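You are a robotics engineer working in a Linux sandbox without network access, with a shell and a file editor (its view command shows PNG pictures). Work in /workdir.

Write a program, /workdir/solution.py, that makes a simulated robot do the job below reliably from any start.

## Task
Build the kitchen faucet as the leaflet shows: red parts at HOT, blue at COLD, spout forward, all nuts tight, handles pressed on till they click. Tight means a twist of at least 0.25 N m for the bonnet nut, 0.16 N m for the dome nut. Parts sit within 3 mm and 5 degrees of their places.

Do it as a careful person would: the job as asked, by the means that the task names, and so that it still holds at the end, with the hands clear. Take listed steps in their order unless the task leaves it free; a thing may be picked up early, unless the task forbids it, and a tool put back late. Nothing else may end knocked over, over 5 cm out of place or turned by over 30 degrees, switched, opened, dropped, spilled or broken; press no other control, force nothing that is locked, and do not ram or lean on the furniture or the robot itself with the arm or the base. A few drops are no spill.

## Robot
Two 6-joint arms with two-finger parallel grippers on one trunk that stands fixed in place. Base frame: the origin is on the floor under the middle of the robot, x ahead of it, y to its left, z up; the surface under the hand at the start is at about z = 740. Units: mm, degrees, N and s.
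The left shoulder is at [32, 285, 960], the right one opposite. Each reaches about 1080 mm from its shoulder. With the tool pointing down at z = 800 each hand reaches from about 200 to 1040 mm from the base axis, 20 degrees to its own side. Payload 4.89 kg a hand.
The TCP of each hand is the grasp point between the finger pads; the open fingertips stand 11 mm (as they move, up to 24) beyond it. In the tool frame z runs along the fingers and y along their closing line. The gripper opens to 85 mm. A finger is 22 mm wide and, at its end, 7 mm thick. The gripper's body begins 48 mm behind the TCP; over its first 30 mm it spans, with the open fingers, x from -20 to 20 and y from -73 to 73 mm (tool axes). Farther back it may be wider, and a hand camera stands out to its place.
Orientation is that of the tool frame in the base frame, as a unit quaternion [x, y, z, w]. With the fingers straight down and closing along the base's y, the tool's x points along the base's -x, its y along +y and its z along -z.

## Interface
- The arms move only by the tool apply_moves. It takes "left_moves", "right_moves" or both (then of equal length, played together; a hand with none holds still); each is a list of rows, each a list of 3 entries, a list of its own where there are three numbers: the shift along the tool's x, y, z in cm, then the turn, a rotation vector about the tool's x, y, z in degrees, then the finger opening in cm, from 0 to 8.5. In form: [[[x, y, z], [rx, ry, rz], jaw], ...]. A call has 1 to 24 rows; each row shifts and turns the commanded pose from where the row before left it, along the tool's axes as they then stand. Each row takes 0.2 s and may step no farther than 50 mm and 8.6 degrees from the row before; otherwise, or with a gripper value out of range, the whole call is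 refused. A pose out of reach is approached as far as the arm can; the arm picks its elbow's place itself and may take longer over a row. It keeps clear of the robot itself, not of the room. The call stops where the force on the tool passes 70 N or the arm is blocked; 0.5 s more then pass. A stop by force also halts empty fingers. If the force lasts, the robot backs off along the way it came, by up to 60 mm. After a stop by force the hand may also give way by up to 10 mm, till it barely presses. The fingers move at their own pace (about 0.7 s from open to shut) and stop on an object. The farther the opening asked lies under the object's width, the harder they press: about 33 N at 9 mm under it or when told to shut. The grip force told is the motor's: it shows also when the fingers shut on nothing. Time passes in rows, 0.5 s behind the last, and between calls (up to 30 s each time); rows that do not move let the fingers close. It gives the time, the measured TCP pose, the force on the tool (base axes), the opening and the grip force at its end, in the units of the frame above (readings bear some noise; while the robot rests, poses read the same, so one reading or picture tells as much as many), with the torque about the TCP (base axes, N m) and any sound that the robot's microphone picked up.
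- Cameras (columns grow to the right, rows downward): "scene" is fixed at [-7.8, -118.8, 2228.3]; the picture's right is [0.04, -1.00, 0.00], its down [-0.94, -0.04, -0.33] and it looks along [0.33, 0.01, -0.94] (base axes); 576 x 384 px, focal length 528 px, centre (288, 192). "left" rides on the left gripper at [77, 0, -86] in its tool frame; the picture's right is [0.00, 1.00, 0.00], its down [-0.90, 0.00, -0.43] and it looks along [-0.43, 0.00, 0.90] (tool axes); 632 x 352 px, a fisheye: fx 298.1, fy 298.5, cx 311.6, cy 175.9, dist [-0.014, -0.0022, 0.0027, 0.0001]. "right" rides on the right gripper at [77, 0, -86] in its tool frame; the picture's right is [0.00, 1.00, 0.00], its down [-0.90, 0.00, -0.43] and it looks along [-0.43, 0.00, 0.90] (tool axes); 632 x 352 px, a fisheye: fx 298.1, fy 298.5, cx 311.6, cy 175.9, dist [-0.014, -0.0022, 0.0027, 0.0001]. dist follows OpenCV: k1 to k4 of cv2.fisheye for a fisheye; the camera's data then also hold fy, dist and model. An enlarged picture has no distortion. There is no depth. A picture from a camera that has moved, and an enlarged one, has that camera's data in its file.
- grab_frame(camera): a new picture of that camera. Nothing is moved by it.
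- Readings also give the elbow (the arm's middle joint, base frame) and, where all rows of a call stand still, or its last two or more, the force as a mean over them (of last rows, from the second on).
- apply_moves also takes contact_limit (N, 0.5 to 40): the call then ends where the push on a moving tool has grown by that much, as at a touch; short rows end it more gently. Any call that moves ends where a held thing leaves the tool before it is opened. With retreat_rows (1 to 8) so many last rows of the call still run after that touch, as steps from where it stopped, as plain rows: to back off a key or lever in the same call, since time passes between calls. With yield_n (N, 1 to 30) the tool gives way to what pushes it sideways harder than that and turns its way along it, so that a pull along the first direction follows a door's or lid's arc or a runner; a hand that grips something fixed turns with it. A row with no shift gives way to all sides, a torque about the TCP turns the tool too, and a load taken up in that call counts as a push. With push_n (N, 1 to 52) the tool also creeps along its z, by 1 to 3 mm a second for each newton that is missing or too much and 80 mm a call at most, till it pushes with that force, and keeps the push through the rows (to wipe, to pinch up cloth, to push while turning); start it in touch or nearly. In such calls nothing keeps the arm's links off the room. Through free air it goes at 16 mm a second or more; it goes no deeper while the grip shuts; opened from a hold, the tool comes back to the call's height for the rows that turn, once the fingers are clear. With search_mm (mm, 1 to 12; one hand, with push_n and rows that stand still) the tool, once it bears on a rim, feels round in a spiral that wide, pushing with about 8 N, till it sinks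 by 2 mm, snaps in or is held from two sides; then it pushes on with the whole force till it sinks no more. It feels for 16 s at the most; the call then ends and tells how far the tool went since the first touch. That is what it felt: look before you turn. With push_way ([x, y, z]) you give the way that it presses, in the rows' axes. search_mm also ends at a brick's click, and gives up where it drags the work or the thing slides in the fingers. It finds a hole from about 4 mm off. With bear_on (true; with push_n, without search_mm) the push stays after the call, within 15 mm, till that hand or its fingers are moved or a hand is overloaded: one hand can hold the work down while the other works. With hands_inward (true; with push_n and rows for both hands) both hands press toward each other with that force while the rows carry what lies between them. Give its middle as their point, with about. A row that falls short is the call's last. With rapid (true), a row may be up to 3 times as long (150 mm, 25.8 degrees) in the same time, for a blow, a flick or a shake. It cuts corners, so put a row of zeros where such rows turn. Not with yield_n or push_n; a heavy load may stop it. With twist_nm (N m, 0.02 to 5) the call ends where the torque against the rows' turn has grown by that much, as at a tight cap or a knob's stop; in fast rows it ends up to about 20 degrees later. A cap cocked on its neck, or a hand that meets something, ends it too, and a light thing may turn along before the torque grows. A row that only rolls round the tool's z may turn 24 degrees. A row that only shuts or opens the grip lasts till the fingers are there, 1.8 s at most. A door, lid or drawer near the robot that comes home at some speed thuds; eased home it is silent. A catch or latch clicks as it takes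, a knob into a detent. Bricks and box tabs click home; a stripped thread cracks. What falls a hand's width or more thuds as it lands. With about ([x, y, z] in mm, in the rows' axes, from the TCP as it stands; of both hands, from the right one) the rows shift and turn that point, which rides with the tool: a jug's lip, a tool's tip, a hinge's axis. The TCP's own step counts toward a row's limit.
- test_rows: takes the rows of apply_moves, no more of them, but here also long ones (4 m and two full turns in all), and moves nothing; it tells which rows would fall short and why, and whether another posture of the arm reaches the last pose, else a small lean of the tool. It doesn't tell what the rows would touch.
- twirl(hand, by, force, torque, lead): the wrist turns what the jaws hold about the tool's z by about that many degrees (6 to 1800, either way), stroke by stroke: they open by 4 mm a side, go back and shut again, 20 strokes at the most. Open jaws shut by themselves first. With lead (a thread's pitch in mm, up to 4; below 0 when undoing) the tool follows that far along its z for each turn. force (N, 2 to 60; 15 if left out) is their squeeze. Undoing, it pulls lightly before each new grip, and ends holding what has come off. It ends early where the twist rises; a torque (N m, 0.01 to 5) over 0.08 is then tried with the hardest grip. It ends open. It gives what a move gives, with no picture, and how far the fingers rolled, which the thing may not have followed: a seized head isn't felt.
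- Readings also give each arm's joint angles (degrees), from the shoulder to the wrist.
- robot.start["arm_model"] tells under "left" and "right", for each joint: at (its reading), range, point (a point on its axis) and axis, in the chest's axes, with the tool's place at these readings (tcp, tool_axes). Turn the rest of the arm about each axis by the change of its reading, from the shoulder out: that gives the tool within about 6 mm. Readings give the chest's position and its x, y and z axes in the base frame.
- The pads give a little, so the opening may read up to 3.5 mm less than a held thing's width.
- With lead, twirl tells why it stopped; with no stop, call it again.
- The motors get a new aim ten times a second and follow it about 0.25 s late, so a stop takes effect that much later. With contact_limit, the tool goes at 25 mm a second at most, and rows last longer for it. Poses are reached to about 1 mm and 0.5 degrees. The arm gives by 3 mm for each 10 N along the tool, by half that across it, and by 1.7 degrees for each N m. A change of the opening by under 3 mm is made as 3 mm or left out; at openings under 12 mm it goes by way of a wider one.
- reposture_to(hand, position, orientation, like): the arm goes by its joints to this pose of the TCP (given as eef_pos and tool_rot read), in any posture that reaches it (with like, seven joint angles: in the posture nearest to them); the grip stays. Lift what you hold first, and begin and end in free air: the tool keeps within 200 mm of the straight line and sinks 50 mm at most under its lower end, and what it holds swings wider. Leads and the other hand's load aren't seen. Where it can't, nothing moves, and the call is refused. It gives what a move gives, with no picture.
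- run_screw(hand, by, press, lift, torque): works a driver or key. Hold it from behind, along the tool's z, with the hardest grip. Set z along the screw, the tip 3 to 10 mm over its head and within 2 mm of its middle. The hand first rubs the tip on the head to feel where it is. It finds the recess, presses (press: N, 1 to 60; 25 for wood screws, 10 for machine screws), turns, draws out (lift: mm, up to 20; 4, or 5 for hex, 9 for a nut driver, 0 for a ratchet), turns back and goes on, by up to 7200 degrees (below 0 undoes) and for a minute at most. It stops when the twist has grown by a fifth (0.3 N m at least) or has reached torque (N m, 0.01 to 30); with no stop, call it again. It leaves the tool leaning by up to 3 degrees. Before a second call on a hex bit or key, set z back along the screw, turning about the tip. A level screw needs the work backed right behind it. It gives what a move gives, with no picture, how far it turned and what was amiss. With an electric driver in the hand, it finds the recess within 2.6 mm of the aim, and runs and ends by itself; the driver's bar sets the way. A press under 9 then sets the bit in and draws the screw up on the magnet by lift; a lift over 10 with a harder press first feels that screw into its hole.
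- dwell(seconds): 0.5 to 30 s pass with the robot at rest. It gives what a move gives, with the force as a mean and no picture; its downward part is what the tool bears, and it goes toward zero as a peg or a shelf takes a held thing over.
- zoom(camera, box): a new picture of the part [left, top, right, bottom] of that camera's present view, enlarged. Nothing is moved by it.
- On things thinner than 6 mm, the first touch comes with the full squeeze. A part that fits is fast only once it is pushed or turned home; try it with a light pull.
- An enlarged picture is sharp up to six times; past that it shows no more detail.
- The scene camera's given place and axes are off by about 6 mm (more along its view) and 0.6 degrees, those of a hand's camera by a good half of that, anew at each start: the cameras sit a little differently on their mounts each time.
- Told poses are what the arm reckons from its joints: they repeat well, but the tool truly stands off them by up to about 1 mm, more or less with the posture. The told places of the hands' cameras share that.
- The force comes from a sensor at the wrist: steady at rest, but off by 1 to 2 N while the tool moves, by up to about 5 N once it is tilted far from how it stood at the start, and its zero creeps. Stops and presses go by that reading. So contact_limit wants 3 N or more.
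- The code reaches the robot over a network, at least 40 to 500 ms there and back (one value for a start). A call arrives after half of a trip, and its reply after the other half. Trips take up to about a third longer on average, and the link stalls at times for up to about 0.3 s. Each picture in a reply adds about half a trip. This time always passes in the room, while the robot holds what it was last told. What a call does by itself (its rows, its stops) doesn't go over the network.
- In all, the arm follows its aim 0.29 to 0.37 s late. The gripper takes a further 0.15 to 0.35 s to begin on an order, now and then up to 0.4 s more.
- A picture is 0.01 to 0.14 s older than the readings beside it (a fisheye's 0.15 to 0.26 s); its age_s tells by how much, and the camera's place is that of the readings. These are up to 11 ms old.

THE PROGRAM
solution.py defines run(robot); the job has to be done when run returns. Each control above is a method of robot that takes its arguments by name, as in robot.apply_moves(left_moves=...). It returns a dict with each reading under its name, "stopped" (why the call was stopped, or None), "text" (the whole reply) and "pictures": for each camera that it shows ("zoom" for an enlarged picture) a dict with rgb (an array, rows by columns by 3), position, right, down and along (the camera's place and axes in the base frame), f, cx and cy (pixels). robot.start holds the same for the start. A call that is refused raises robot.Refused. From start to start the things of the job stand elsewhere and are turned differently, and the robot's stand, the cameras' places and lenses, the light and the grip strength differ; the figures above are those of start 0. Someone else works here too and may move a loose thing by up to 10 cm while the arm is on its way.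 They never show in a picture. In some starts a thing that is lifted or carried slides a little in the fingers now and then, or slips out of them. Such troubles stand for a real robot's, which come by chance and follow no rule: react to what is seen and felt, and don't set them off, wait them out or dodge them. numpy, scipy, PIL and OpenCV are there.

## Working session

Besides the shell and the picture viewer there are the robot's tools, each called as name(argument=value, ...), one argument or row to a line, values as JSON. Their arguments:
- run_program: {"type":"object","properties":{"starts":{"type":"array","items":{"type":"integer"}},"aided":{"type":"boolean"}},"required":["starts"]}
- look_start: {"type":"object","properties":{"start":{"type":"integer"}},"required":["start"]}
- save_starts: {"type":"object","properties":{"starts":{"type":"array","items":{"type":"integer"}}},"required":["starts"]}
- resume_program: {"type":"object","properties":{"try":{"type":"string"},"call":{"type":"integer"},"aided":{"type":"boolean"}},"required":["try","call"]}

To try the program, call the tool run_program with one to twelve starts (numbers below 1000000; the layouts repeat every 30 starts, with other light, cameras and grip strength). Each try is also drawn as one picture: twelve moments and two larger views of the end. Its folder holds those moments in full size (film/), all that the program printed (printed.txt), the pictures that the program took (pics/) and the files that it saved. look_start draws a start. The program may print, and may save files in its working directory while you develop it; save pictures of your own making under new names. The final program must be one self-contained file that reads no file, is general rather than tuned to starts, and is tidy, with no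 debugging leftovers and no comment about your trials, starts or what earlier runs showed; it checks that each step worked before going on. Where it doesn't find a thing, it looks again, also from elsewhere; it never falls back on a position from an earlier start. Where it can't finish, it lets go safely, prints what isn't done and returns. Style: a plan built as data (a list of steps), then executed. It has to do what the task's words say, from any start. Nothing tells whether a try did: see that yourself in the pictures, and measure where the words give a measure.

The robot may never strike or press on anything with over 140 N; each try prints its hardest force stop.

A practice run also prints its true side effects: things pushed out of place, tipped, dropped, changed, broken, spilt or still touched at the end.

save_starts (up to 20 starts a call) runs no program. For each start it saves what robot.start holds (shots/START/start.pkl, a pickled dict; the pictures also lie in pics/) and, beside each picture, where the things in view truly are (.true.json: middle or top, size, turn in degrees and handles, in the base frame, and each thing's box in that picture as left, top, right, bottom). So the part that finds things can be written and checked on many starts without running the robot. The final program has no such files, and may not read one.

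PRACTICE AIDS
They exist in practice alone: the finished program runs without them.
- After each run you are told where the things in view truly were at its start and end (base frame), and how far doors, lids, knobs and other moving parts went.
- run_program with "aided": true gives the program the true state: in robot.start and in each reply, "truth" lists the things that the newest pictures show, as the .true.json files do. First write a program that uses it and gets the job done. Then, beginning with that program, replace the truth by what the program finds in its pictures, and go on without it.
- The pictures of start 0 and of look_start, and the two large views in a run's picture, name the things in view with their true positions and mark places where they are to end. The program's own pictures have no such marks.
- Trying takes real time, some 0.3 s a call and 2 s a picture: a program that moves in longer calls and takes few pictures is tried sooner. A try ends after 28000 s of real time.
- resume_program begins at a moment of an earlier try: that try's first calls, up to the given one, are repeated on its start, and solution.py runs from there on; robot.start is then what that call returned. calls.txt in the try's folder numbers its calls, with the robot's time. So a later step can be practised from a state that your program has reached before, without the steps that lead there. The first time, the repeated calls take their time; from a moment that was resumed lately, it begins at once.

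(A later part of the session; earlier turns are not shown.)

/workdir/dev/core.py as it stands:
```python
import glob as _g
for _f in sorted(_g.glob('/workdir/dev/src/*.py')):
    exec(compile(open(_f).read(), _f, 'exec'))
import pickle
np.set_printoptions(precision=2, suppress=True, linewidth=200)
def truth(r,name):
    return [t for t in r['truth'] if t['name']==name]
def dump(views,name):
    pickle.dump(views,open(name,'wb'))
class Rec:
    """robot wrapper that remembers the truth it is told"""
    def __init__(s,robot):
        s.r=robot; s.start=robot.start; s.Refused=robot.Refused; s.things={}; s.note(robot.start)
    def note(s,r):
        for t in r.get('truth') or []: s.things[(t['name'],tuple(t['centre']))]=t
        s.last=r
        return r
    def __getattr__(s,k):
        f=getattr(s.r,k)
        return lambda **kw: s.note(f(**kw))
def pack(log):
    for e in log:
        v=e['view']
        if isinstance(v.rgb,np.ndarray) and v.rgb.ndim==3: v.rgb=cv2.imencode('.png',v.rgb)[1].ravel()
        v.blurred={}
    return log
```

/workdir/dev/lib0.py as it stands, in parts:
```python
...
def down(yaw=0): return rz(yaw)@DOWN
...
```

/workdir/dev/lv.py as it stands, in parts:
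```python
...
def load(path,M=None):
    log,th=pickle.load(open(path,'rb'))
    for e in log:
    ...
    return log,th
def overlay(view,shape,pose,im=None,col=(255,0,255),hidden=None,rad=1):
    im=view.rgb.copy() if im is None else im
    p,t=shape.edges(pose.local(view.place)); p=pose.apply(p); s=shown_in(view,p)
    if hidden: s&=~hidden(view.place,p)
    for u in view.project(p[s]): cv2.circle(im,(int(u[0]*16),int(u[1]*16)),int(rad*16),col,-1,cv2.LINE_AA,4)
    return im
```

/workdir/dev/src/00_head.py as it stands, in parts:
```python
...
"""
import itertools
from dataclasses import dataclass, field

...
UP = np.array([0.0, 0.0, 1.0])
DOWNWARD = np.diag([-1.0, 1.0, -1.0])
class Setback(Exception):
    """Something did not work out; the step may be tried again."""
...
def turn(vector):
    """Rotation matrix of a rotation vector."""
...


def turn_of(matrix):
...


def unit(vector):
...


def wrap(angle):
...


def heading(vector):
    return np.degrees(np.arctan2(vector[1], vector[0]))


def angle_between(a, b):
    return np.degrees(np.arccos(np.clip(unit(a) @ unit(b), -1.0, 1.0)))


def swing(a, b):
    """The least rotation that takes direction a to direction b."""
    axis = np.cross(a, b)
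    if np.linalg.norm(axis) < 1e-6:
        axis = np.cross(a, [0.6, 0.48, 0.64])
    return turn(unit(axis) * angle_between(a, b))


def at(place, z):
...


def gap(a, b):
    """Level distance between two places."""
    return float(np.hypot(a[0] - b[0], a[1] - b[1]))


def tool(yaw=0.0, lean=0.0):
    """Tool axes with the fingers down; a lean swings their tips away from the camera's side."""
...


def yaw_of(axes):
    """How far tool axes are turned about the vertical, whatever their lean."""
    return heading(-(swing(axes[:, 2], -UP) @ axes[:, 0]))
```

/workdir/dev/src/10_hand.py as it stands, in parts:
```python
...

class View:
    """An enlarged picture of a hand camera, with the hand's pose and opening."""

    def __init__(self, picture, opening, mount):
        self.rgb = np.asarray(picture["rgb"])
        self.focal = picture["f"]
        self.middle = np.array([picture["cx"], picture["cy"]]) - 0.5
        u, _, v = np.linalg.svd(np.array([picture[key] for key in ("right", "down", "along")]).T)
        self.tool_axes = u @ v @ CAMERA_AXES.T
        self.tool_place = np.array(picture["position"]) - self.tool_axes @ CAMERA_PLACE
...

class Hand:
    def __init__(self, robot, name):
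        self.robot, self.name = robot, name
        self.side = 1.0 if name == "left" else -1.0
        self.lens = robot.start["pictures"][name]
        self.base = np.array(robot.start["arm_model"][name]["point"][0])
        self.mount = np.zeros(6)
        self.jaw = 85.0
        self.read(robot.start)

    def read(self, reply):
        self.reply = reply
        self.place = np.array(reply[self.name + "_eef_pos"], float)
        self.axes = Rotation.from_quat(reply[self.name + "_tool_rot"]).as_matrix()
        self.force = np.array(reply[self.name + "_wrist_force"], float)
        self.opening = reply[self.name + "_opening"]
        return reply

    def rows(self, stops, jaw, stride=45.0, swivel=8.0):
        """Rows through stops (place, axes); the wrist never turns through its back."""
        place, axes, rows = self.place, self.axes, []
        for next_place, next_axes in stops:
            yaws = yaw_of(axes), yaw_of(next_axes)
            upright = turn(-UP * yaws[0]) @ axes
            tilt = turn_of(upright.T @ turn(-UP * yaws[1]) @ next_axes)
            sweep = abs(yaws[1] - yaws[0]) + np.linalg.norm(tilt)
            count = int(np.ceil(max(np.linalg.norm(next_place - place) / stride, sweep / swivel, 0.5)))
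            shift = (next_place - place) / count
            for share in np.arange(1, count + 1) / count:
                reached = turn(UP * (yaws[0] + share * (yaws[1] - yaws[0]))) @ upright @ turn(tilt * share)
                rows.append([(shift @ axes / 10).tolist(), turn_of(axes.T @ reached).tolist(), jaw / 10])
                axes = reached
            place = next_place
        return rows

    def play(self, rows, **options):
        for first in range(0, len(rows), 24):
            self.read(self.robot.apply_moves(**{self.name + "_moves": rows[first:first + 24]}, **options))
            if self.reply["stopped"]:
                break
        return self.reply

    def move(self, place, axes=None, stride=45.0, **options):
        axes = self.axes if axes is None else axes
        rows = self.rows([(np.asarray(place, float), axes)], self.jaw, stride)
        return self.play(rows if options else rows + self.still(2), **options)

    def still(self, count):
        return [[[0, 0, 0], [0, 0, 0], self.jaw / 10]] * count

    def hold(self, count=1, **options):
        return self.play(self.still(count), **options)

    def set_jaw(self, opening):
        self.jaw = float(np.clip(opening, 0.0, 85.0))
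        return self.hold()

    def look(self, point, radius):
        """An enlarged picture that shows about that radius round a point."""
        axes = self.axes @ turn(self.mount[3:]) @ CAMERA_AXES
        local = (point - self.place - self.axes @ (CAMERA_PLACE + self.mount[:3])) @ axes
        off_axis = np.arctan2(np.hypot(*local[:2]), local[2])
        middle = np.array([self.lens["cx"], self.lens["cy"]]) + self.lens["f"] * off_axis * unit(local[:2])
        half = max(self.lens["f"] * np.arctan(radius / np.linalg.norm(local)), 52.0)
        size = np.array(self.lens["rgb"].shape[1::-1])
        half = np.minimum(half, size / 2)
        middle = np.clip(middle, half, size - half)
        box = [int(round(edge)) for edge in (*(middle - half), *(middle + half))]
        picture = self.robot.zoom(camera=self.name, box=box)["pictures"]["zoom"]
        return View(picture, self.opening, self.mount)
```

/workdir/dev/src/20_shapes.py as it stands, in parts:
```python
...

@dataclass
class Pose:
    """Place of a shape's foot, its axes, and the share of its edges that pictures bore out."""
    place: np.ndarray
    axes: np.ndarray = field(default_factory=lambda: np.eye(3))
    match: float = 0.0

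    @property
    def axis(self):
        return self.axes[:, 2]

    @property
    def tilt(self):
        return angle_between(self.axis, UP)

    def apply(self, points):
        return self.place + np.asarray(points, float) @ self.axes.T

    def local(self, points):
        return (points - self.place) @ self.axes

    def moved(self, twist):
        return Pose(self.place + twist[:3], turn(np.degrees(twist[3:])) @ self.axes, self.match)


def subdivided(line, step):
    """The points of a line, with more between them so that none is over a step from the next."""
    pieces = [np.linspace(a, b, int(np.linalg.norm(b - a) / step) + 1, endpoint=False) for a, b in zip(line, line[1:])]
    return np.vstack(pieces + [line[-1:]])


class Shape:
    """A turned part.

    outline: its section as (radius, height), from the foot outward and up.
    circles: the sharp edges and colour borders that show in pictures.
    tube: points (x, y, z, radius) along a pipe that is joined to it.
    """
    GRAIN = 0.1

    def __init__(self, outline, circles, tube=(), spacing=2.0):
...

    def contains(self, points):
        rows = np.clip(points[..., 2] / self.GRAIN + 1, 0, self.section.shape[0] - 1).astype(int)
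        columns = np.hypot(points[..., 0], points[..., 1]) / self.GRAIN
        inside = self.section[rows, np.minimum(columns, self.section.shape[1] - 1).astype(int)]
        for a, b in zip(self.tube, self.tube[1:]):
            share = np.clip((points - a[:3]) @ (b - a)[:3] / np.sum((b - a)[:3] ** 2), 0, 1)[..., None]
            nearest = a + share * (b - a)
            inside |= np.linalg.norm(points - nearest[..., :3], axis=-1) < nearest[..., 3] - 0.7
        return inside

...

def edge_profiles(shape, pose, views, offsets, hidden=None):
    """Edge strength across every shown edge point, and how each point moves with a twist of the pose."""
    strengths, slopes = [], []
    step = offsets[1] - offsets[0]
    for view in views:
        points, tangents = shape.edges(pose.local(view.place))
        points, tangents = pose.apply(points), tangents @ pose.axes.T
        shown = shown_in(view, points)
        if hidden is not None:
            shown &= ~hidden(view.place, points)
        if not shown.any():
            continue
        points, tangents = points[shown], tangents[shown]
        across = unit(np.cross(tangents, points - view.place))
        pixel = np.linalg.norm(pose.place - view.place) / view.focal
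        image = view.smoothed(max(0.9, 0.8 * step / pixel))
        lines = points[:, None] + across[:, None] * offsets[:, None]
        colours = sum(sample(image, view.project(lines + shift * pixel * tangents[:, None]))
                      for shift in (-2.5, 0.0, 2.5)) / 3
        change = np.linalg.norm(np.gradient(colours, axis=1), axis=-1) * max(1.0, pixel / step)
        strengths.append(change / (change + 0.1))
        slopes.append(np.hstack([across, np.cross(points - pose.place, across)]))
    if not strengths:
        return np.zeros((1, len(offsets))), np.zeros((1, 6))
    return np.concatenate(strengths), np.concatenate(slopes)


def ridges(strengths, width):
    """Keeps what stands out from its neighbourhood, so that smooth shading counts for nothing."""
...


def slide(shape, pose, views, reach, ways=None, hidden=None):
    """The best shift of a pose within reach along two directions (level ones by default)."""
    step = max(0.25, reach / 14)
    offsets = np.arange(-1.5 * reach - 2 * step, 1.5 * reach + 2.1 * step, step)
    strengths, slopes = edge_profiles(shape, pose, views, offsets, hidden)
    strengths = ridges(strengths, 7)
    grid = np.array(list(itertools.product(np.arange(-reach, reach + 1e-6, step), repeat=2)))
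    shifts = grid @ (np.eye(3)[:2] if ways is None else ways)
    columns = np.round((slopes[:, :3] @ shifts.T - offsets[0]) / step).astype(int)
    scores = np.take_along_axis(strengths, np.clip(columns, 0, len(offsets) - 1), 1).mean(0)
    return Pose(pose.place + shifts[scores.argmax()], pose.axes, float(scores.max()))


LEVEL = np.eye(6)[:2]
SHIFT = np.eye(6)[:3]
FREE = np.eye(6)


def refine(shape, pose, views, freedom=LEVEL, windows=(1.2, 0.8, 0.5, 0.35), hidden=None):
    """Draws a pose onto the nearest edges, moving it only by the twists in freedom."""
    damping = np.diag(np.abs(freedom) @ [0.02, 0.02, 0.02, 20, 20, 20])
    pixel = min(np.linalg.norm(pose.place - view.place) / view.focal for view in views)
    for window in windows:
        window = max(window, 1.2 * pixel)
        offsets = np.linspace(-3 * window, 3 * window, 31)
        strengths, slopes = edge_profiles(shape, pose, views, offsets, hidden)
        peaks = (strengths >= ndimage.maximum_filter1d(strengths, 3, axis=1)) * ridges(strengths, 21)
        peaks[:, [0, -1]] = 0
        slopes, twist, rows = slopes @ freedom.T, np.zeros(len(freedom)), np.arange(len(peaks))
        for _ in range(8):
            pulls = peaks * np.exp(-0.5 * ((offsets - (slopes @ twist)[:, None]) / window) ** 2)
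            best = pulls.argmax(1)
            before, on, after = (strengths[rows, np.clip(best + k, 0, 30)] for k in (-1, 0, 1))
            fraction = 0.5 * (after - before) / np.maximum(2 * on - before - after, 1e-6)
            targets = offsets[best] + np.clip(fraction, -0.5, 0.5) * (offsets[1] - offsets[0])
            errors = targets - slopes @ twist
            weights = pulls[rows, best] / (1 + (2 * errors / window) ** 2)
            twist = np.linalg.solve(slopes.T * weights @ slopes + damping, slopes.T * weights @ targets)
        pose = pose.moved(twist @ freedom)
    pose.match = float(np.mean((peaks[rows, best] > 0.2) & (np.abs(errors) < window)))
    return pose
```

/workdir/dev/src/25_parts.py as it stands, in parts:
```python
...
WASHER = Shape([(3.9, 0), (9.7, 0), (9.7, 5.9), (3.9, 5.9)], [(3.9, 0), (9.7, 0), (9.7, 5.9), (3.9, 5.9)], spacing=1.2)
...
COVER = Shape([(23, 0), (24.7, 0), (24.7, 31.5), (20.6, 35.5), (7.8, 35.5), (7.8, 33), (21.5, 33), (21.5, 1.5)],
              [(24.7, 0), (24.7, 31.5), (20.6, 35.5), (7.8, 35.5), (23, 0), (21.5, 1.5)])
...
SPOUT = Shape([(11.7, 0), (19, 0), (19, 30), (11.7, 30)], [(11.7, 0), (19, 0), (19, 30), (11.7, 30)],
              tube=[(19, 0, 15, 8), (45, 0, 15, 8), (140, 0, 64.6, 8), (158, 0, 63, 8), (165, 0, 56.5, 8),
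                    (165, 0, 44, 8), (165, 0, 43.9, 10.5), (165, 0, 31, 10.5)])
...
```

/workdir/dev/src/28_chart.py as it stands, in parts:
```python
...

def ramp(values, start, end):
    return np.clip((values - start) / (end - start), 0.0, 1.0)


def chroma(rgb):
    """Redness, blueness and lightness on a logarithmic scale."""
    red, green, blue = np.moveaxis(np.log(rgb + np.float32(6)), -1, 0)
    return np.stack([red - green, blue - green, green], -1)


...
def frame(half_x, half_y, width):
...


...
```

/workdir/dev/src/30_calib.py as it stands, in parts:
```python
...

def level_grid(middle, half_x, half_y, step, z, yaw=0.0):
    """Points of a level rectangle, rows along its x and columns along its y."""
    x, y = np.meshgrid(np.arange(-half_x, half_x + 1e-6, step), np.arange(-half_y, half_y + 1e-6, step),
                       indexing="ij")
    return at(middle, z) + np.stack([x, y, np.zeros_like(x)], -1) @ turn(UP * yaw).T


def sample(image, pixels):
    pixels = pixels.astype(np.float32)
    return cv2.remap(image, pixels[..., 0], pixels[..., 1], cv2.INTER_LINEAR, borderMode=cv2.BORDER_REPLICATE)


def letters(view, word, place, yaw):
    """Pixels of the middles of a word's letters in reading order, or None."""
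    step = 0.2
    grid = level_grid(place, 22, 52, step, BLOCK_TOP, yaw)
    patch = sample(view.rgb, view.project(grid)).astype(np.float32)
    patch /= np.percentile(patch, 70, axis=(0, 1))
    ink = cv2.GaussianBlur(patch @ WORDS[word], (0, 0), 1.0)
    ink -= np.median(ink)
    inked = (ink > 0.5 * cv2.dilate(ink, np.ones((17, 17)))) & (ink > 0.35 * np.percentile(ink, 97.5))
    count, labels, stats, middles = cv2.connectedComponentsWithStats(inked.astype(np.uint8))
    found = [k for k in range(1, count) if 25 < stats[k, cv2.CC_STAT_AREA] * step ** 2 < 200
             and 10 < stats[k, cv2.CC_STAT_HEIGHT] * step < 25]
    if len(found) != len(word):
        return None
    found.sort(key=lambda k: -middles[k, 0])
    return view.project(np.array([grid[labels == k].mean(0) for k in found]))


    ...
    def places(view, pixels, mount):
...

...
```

View /tmp/s.png

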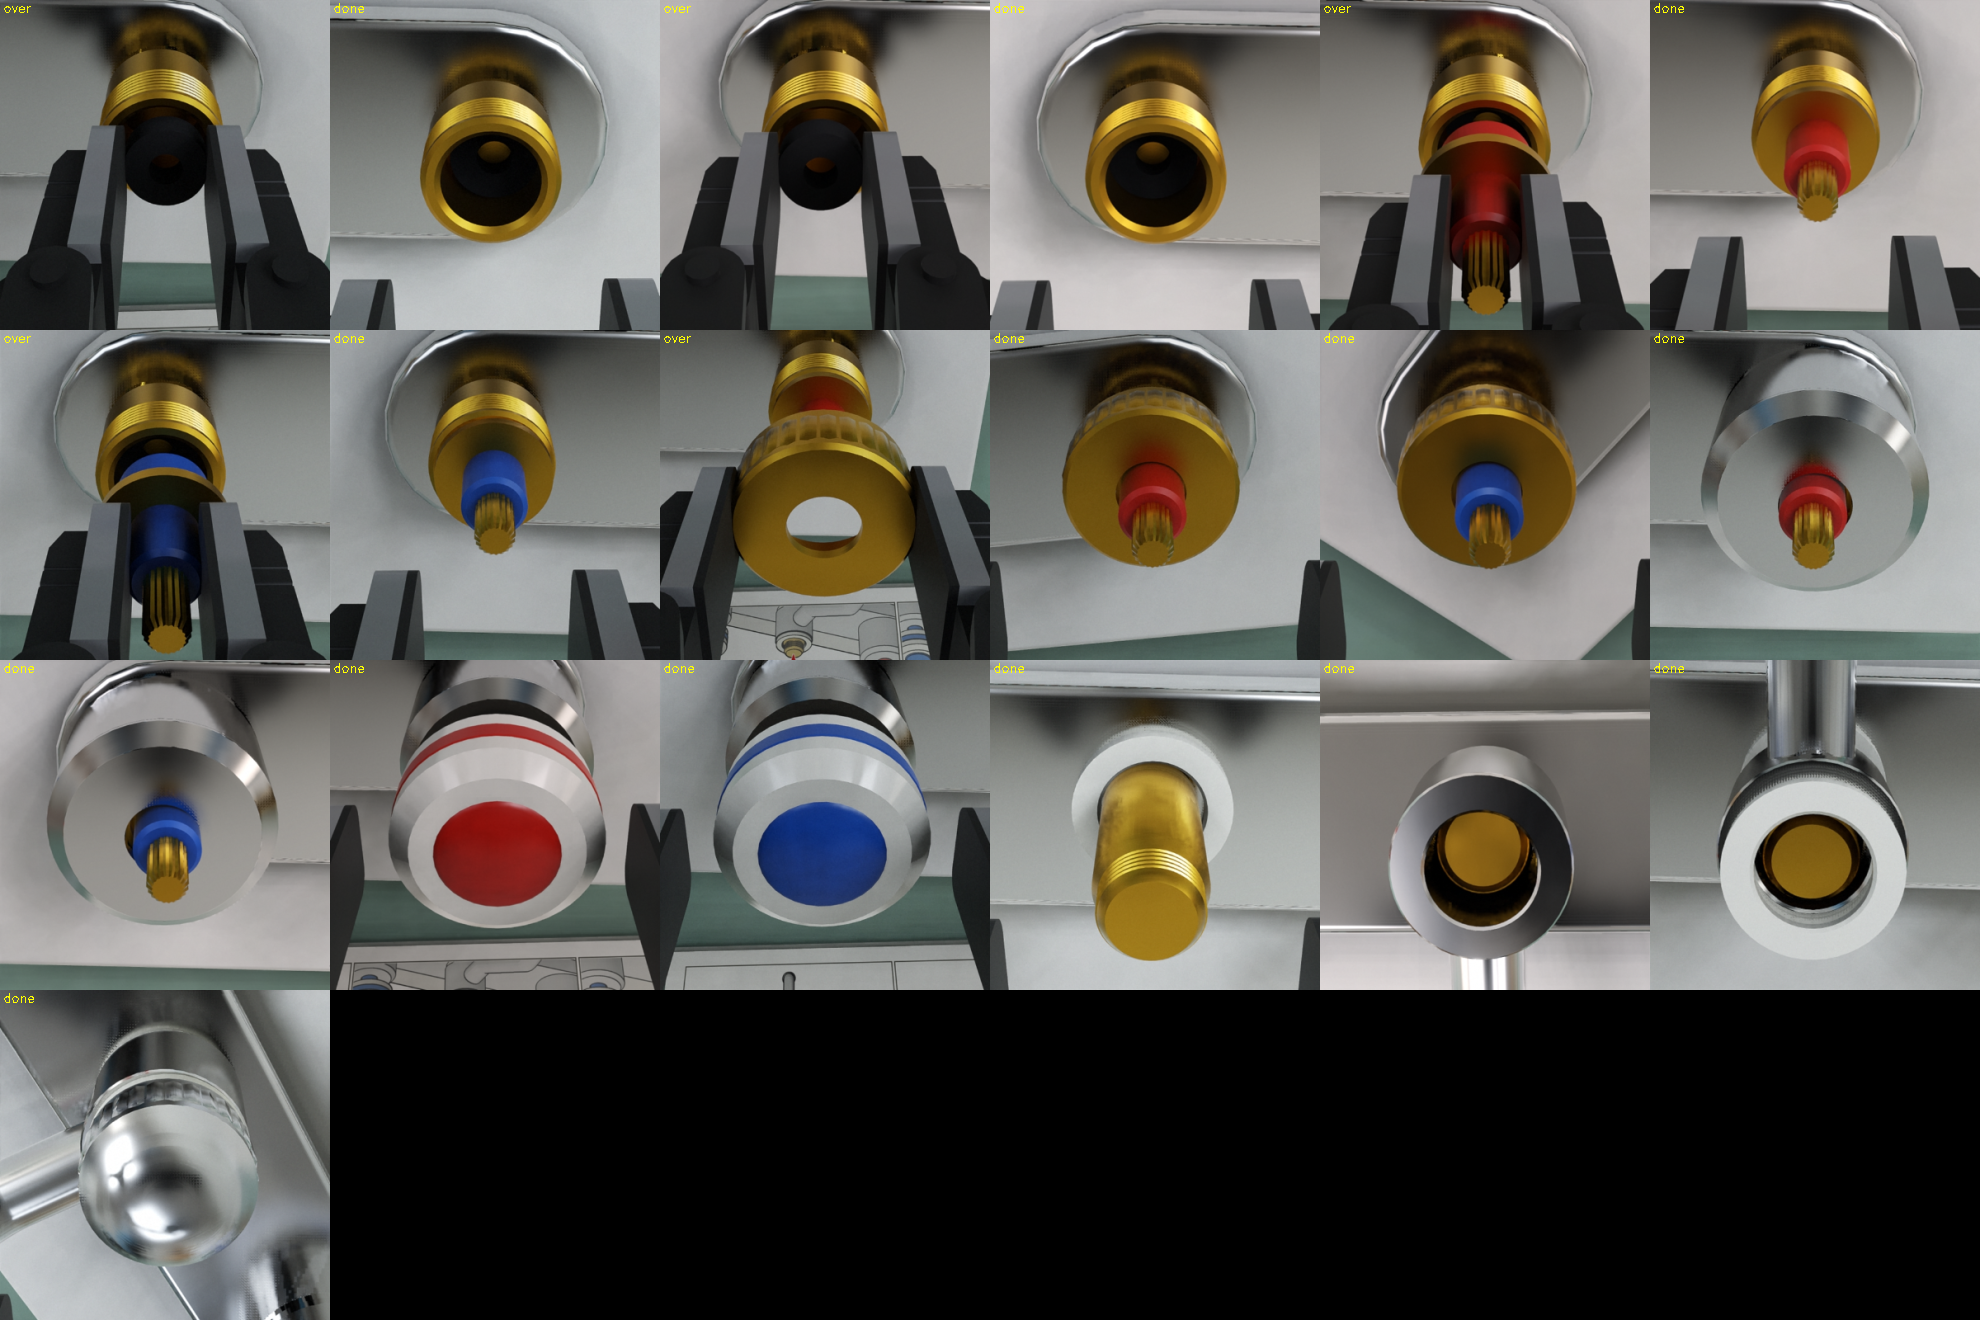

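```bash
cd /workdir && python3 - <<'E'
import re
p='dev/src/00_head.py'
s=open(p).read()
s=s.replace("import itertools\n","import functools\nimport heapq\nimport itertools\n")
s=s.replace('''def heading(vector):
    return np.degrees(np.arctan2(vector[1], vector[0]))
''','''def heading(vector):
    return np.degrees(np.arctan2(vector[..., 1], vector[..., 0]))
''')
s=s.replace('''    return np.degrees(np.arccos(np.clip(unit(a) @ unit(b), -1.0, 1.0)))''','''    return np.degrees(np.arccos(np.clip(np.sum(unit(a) * unit(b), -1), -1.0, 1.0)))''')
s=s.replace('''def swing(a, b):
    """The least rotation that takes direction a to direction b."""''','''def swing(a, b, short=0.0):
    """The least rotation that takes direction a to direction b, or to within short of it."""''')
s=s.replace("return turn(unit(axis) * angle_between(a, b))","return turn(unit(axis) * max(angle_between(a, b) - short, 0.0))")
s=s.replace('''    """Level distance between two places."""
    return float(np.hypot(a[0] - b[0], a[1] - b[1]))''','''    """Level distance between places."""
    return np.linalg.norm(np.asarray(a)[..., :2] - np.asarray(b)[..., :2], axis=-1)


def ramp(values, start, end):
    return np.clip((values - start) / (end - start), 0.0, 1.0)


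def subdivided(line, step):
    """The points of a line, with more between them so that none is over a step from the next."""
    pieces = [np.linspace(a, b, int(np.linalg.norm(b - a) / step) + 1, endpoint=False) for a, b in zip(line, line[1:])]
    return np.vstack(pieces + [line[-1:]])


def level_grid(middle, half_x, half_y, step, z, yaw=0.0):
    """Points of a level rectangle, rows along its x and columns along its y."""
    x, y = np.meshgrid(np.arange(-half_x, half_x + 1e-6, step), np.arange(-half_y, half_y + 1e-6, step),
                       indexing="ij")
    return at(middle, z) + np.stack([x, y, np.zeros_like(x)], -1) @ turn(UP * yaw).T''')
s=s.replace('''    return heading(-(swing(axes[:, 2], -UP) @ axes[:, 0]))''','''    x, z = axes[..., 0], axes[..., 2]
    return heading(-x - x[..., 2:] * (z - UP) / np.maximum(1 - z[..., 2:], 1e-6))''')
open(p,'w').write(s)

p='dev/src/30_calib.py'
s=open(p).read()
a=s.index('def level_grid'); b=s.index('def letters')
s=s[:a]+s[b:]
open(p,'w').write(s)
p='dev/src/28_chart.py'
s=open(p).read()
a=s.index('def ramp'); b=s.index('def chroma')
s=s[:a]+s[b:]
open(p,'w').write(s)

p='dev/src/20_shapes.py'
s=open(p).read()
a=s.index('def subdivided'); b=s.index('class Shape')
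s=s[:a]+s[b:]
s=s.replace('''    def contains(self, points):''','''    @functools.lru_cache
    def surface(self, step):
        """Points all over the shape, about a step apart."""
        section = subdivided(np.vstack([self.outline, self.outline[:1]]), step)
        angles = np.linspace(0, 2 * np.pi, int(2 * np.pi * self.radius / step), endpoint=False)
        points = [np.stack(np.broadcast_arrays(r * np.cos(angles), r * np.sin(angles), z), -1) for r, z in section]
        ball = directions(int(1000 / step ** 2))
        return np.vstack(points + [core[:3] + core[3] * ball for core in subdivided(self.tube, 2 * step)])

    def contains(self, points):''')
s=s.replace('''class Shape:
''','''def directions(count):
    """Unit vectors spread evenly over the sphere, from the top down."""
    z, angles = np.linspace(1, -1, count), 2.39996 * np.arange(count)
    return np.stack([np.sqrt(1 - z ** 2) * np.cos(angles), np.sqrt(1 - z ** 2) * np.sin(angles), z], -1)


class Shape:
''')
s=s.replace('''    def moved(self, twist):''','''    def carrying(self, inner):
        """A pose that is given in this one's axes, in the base frame."""
        return Pose(self.apply(inner.place), self.axes @ inner.axes, inner.match)

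    def relative(self, outer):
        """A pose of the base frame in this one's axes."""
        return Pose(self.local(outer.place), self.axes.T @ outer.axes, outer.match)

    def moved(self, twist):''')
s=s.replace(", hidden=None","").replace(", offsets, hidden)",", offsets)").replace('''        if hidden is not None:
            shown &= ~hidden(view.place, points)
''','')
a=s.index('def slide'); b=s.index('def refine')
s=s[:a]+'''LEVEL = np.eye(6)[:2]
SHIFT = np.eye(6)[:3]
FREE = np.eye(6)


def slide(shape, pose, views, reach, freedom=LEVEL):
    """The best shift of a pose within reach, along the directions in freedom."""
    step = max(0.25, reach / (14 if len(freedom) < 3 else 7))
    offsets = np.arange(-1.5 * reach - 2 * step, 1.5 * reach + 2.1 * step, step)
    strengths, slopes = edge_profiles(shape, pose, views, offsets)
    strengths = ridges(strengths, 7)
    grid = np.array(list(itertools.product(np.arange(-reach, reach + 1e-6, step), repeat=len(freedom))))
    shifts = grid @ freedom[:, :3]
    columns = np.round((slopes[:, :3] @ shifts.T - offsets[0]) / step).astype(int)
    scores = np.take_along_axis(strengths, np.clip(columns, 0, len(offsets) - 1), 1).mean(0)
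    return Pose(pose.place + shifts[scores.argmax()], pose.axes, float(scores.max()))


'''+s[b:]
# Pose goes to the geometry section
a=s.index('@dataclass\nclass Pose'); b=s.index('def directions')
pose=s[a:b]; s=s[:a]+s[b:]
open(p,'w').write(s)
p='dev/src/00_head.py'
s=open(p).read()+'\n\n'+pose.rstrip()+'\n'
s=s.replace('''"""Place of a shape's foot, its axes, and the share of its edges that pictures bore out."""''','''"""Place and axes of a tool or of a shape's foot; match is how well pictures bore it out."""''')
open(p,'w').write(s)

p='dev/src/25_parts.py'
s=open(p).read()
s+='''STEM = Shape([(0, 26), (7, 26), (7, 31), (6, 32), (4, 32), (4, 43.5), (2.8, 45), (0, 45)],
             [(7, 31), (6, 32), (2.8, 45)], spacing=1.0)
'''
open(p,'w').write(s)

p='dev/src/10_hand.py'
s=open(p).read()
s=s.replace('''class View:
''','''def sample(image, pixels):
    pixels = pixels.astype(np.float32)
    return cv2.remap(image, pixels[..., 0], pixels[..., 1], cv2.INTER_LINEAR, borderMode=cv2.BORDER_REPLICATE)


class View:
''')
a=s.index('class Hand:'); b=s.index('    def look(')
s=s[:a]+'''class Hand:
    """One arm with its gripper and camera. held is the pose of its load in the tool's axes."""

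    def __init__(self, robot, name):
        self.robot, self.name = robot, name
        self.side = 1.0 if name == "left" else -1.0
        self.lens = robot.start["pictures"][name]
        self.base = np.array(robot.start["arm_model"][name]["point"][0])
        self.mount = np.zeros(6)
        self.jaw = 85.0
        self.load = self.held = None
        self.read(robot.start)

    def read(self, reply):
        self.place = np.array(reply[self.name + "_eef_pos"], float)
        self.axes = Rotation.from_quat(reply[self.name + "_tool_rot"]).as_matrix()
        self.opening = reply[self.name + "_opening"]
        return reply

    @property
    def pose(self):
        return Pose(self.place, self.axes)

    @property
    def gripping(self):
        return self.opening > self.jaw + 1.0

    def wrist(self, places, axes):
        """The wrist's middle, its distance from the arm's base, and the heading of the arm's plane."""
        wrists = places - 142.0 * axes[..., 2]
        radius = gap(wrists, self.base)
        return wrists, radius, heading(wrists - self.base) + self.side * np.degrees(np.arcsin(np.minimum(133 / radius, 1)))

    def twist(self, places, axes):
        """How far the wrist stands from the middle of its range."""
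        return wrap(yaw_of(axes) - self.wrist(places, axes)[2])

    def strain(self, places, axes):
        """A cost that rises toward the arm's limits; above 20 they are probably passed."""
        wrists, radius, _ = self.wrist(places, axes)
        tilt, twist = angle_between(axes[..., 2], -UP), np.abs(self.twist(places, axes))
        spares = [(radius - np.interp(wrists[..., 2], [900, 1000], [280, 215])) / 25, (905 - radius) / 50,
                  (169 - 0.4 * tilt - twist) / 25]
        return sum(2 * ramp(spare, 1, 0) + 25 * (spare < 0) - 10 * np.minimum(spare, 0) for spare in spares)

    def between(self, start, end, places, shares):
        """Tool axes on the way between two poses, such that the wrist stays within its range."""
        twists = [self.twist(pose.place, pose.axes) for pose in (start, end)]
        upright = [turn(-UP * yaw_of(pose.axes)) @ pose.axes for pose in (start, end)]
        tilt = turn_of(upright[0].T @ upright[1])
        planes = np.array([self.wrist(pose.place, pose.axes)[2] - self.wrist(pose.place, DOWNWARD)[2]
                           for pose in (start, end)])
        yaws = self.wrist(places, DOWNWARD)[2] + np.interp(shares, [0, 1], twists + planes)
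        return turn(yaws[:, None] * UP) @ upright[0] @ turn(shares[:, None] * tilt)

    def rows(self, stops, stride, swivel=8.0):
        """Rows that lead straight from each pose of stops to the next."""
        rows, last = [], self.pose
        for stop in stops:
            shift, spin = stop.place - last.place, turn_of(last.axes.T @ stop.axes)
            count = int(np.ceil(max(np.linalg.norm(shift) / stride, np.linalg.norm(spin) / swivel, 0.5)))
            for k in range(count):
                axes = last.axes @ turn(spin * k / count)
                rows.append([(shift @ axes / count / 10).tolist(), (spin / count).tolist(), self.jaw / 10])
            last = stop
        return rows

    def reaches(self, stops):
        sparse = stops[:-2:len(stops) // 14 + 1] + stops[-2:]
        try:
            reply = self.robot.test_rows(**{self.name + "_moves": self.rows(sparse, 1000.0, 170.0)})
        except self.robot.Refused:
            return False
        return "fall short" not in reply["text"]

    def play(self, rows, **options):
        for first in range(0, len(rows), 24):
            reply = self.read(self.robot.apply_moves(**{self.name + "_moves": rows[first:first + 24]}, **options))
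            if self.load and not self.gripping:
                raise Setback(f"the {self.load.name} slipped out of the {self.name} hand")
            if reply["stopped"]:
                break
        return reply

    def still(self, count):
        return [[[0, 0, 0], [0, 0, 0], self.jaw / 10]] * count

    def follow(self, stops, stride=45.0):
        """Moves through free air and comes to rest at the last pose."""
        reply = self.play(self.rows(stops, stride) + self.still(2))
        if reply["stopped"]:
            raise Setback(f"the {self.name} hand was stopped: {reply['stopped']}")
        if np.linalg.norm(self.place - stops[-1].place) > 6:
            raise Setback(f"the {self.name} hand fell short")

    def shift(self, vector, stride=20.0):
        self.follow([Pose(self.place + vector, self.axes)], stride)

    def feel(self, vector, limit=4.0):
        """Moves slowly till a touch; tells whether there was one."""
        rows = self.rows([Pose(self.place + vector, self.axes)], 4.0)
        return bool(self.play(rows, contact_limit=limit)["stopped"])

    def set_jaw(self, opening):
        self.jaw = float(np.clip(opening, 0.0, 85.0))
        self.play(self.still(1))

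'''+s[b:]
s=s.replace('''        return View(picture, self.opening, self.mount)''','''        view = View(picture, self.opening, self.mount)
        self.place, self.axes = view.tool_place, view.tool_axes
        return view''')
open(p,'w').write(s)
E
sed -i 's/,hidden=None,rad=1/,rad=1/; /if hidden/d' dev/lv.py
python3 - <<'E'
import sys; sys.path.insert(0,'/workdir/dev')
from core import *
for y,l in ((30,20),(-170,-45),(100,0)):
    print(yaw_of(tool(y,l)), yaw_of(turn([20,10,0])@tool(y,0)))
print(len(SPOUT.surface(1.5)),len(COVER.surface(1.5)),len(SPOUT.surface(6.0)),len(COVER.surface(6.0)),len(WASHER.surface(6.)))
E
grep -n "def turn" -A3 dev/src/00_head.py | head -5; python3 -c "
import pickle; s=pickle.load(open('/workdir/shots/0/start.pkl','rb')); print(s['arm_model']['left']); print(list(s))"; grep -h "heard" runs/011_start0/printed.txt | cut -c1-400 | head -5
```

```text
29.999999999999996 29.999999999999996
-170.0 -170.0
100.0 100.0
34379 7622 890 575 50
27:def turn(vector):
28-    """Rotation matrix of a rotation vector."""
29-    return Rotation.from_rotvec(np.asarray(vector, float), degrees=True).as_matrix()
30-
--
{'at': [11.74, 2.19, 0.0, 92.79, 95.03, 89.95, 11.78], 'range': [[-170.0, 170.0], [-95.0, 112.0], [0.0, 0.0], [2.0, 164.0], [-66.0, 273.0], [-170.0, 170.0], [-175.0, 175.0]], 'point': [[60.0, 420.0, 0.0], [31.9, 284.9, 0.0], [31.9, 284.9, 0.0], [74.5, 409.8, 424.7], [456.8, 330.4, 390.7], [431.0, 206.0, 390.7], [529.0, 185.6, 290.8]], 'axis': [[0.0, 0.0, -1.0], [0.2035, 0.9791, 0.0], [0.0, 0.0, 0.0], [0.2035, 0.9791, 0.0], [-0.2035, -0.9791, 0.0], [0.9791, -0.2035, 0.001], [-0.0008, 0.0011, 1.0]], 'slides': [False, False, False, False, False, False, False], 'tcp': [529.1, 185.4, 148.7], 'tool_axes': [[-1.0, -0.0006, -0.0008], [-0.0006, 1.0, -0.0011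], [0.0008, -0.0011, -1.0]]}
['stopped', 'text', 'time_s', 'left_eef_pos', 'left_tool_rot', 'left_wrist_force', 'left_ft_torque', 'left_opening', 'left_grasp_force', 'left_joint angles', 'left_elbow', 'right_eef_pos', 'right_tool_rot', 'right_wrist_force', 'right_ft_torque', 'right_opening', 'right_grasp_force', 'right_joint angles', 'right_elbow', 'chest position', 'chest axes', 'pictures', 'arm_model']
   push20: t=615 pos [552.9  94.4 882.2] F [-5.3  2.8 19.7] T [-0.02  0.16 -0.01] open 0.0 23.1 None heard: snap
   push20: t=652 pos [ 547.7 -107.3  881.7] F [-5.6 -1.9 18.6] T [-0.11  0.01  0.01] open 0.0 23.1 None heard: snap
```

```bash
cd /workdir; ls; ls dev dev/src runs; wc -l dev/src/*.py; cat dev/core.py dev/data.py dev/lv.py
```

```text
dev
obs.pkl
pics
runs
shots
solution.py
start0
t1.py
t2.py
t3.py
t4.py
tools_show.py
dev:
__pycache__
core.py
data.py
lib0.py
lv.py
meas.py
mount0.pkl
sheet.py
src
t_room.py

dev/src:
00_head.py
10_hand.py
20_shapes.py
25_parts.py
28_chart.py
30_calib.py
35_room.py

runs:
002_start0
003_start0
004_start0
005_start0
006_start0
007_start0
008_start0
009_start11
009_start3
009_start5
009_start6
009_start7
009_start9
010_start0
011_start0
012_start0
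013_start0
014_start0
014_start1
014_start10
014_start12
014_start2
014_start4
014_start8
015_start13
015_start14
015_start15
015_start16
015_start17
015_start18
015_start19
016_start0
  128 dev/src/00_head.py
  180 dev/src/10_hand.py
  171 dev/src/20_shapes.py
   26 dev/src/25_parts.py
  105 dev/src/28_chart.py
   46 dev/src/30_calib.py
  220 dev/src/35_room.py
  876 total
import glob as _g
for _f in sorted(_g.glob('/workdir/dev/src/*.py')):
    exec(compile(open(_f).read(), _f, 'exec'))
import pickle
np.set_printoptions(precision=2, suppress=True, linewidth=200)
def truth(r,name):
    return [t for t in r['truth'] if t['name']==name]
def dump(views,name):
    pickle.dump(views,open(name,'wb'))
class Rec:
    """robot wrapper that remembers the truth it is told"""
    def __init__(s,robot):
        s.r=robot; s.start=robot.start; s.Refused=robot.Refused; s.things={}; s.note(robot.start)
    def note(s,r):
        for t in r.get('truth') or []: s.things[(t['name'],tuple(t['centre']))]=t
        s.last=r
        return r
    def __getattr__(s,k):
        f=getattr(s.r,k)
        return lambda **kw: s.note(f(**kw))
def pack(log):
    for e in log:
        v=e['view']
        if isinstance(v.rgb,np.ndarray) and v.rgb.ndim==3: v.rgb=cv2.imencode('.png',v.rgb)[1].ravel()
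        v.blurred={}
    return log
import sys; sys.path.insert(0,'/workdir/dev')
from lv import *
import glob, json, os
def survey(s):
    d=[p for p in sorted(glob.glob(f'/workdir/runs/*_start{s}')) if p.split('/')[-1][:3] in('009','014','015')][0]
    log,th=pickle.load(open(d+'/log.pkl','rb'))
    V=[]
    M=pickle.load(open(d+'/M.pkl','rb')) if os.path.exists(d+'/M.pkl') else None
    for e in log:
        if e['tag']=='survey':
            v=e['view']; v.blurred={}; v.rgb=cv2.imdecode(v.rgb,1); v.mount_at(M[e['hand']] if M else np.zeros(6)); V.append(v)
    return V,th[0]
import sys; sys.path.insert(0,'/workdir/dev')
from core import *
def tile(ims,out,cols,size,labels=None):
    T=[]
    for i,im in enumerate(ims):
        t=cv2.resize(np.ascontiguousarray(im),(size,int(size*im.shape[0]/im.shape[1])),interpolation=cv2.INTER_AREA)
        if labels: cv2.putText(t,str(labels[i]),(3,12),0,0.42,(255,255,0),1)
        T.append(t)
    while len(T)%cols: T.append(T[0]*0)
    cv2.imwrite(out,np.vstack([np.hstack(T[i:i+cols]) for i in range(0,len(T),cols)])[...,::-1])
def load(path,M=None):
    log,th=pickle.load(open(path,'rb'))
    for e in log:
        e['view'].blurred={}
        if e['view'].rgb.ndim==1: e['view'].rgb=cv2.imdecode(e['view'].rgb,1)
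        if M: e['view'].mount_at(M[e['hand']])
    return log,th
def overlay(view,shape,pose,im=None,col=(255,0,255),rad=1):
    im=view.rgb.copy() if im is None else im
    p,t=shape.edges(pose.local(view.place)); p=pose.apply(p); s=shown_in(view,p)
    for u in view.project(p[s]): cv2.circle(im,(int(u[0]*16),int(u[1]*16)),int(rad*16),col,-1,cv2.LINE_AA,4)
    return im
```

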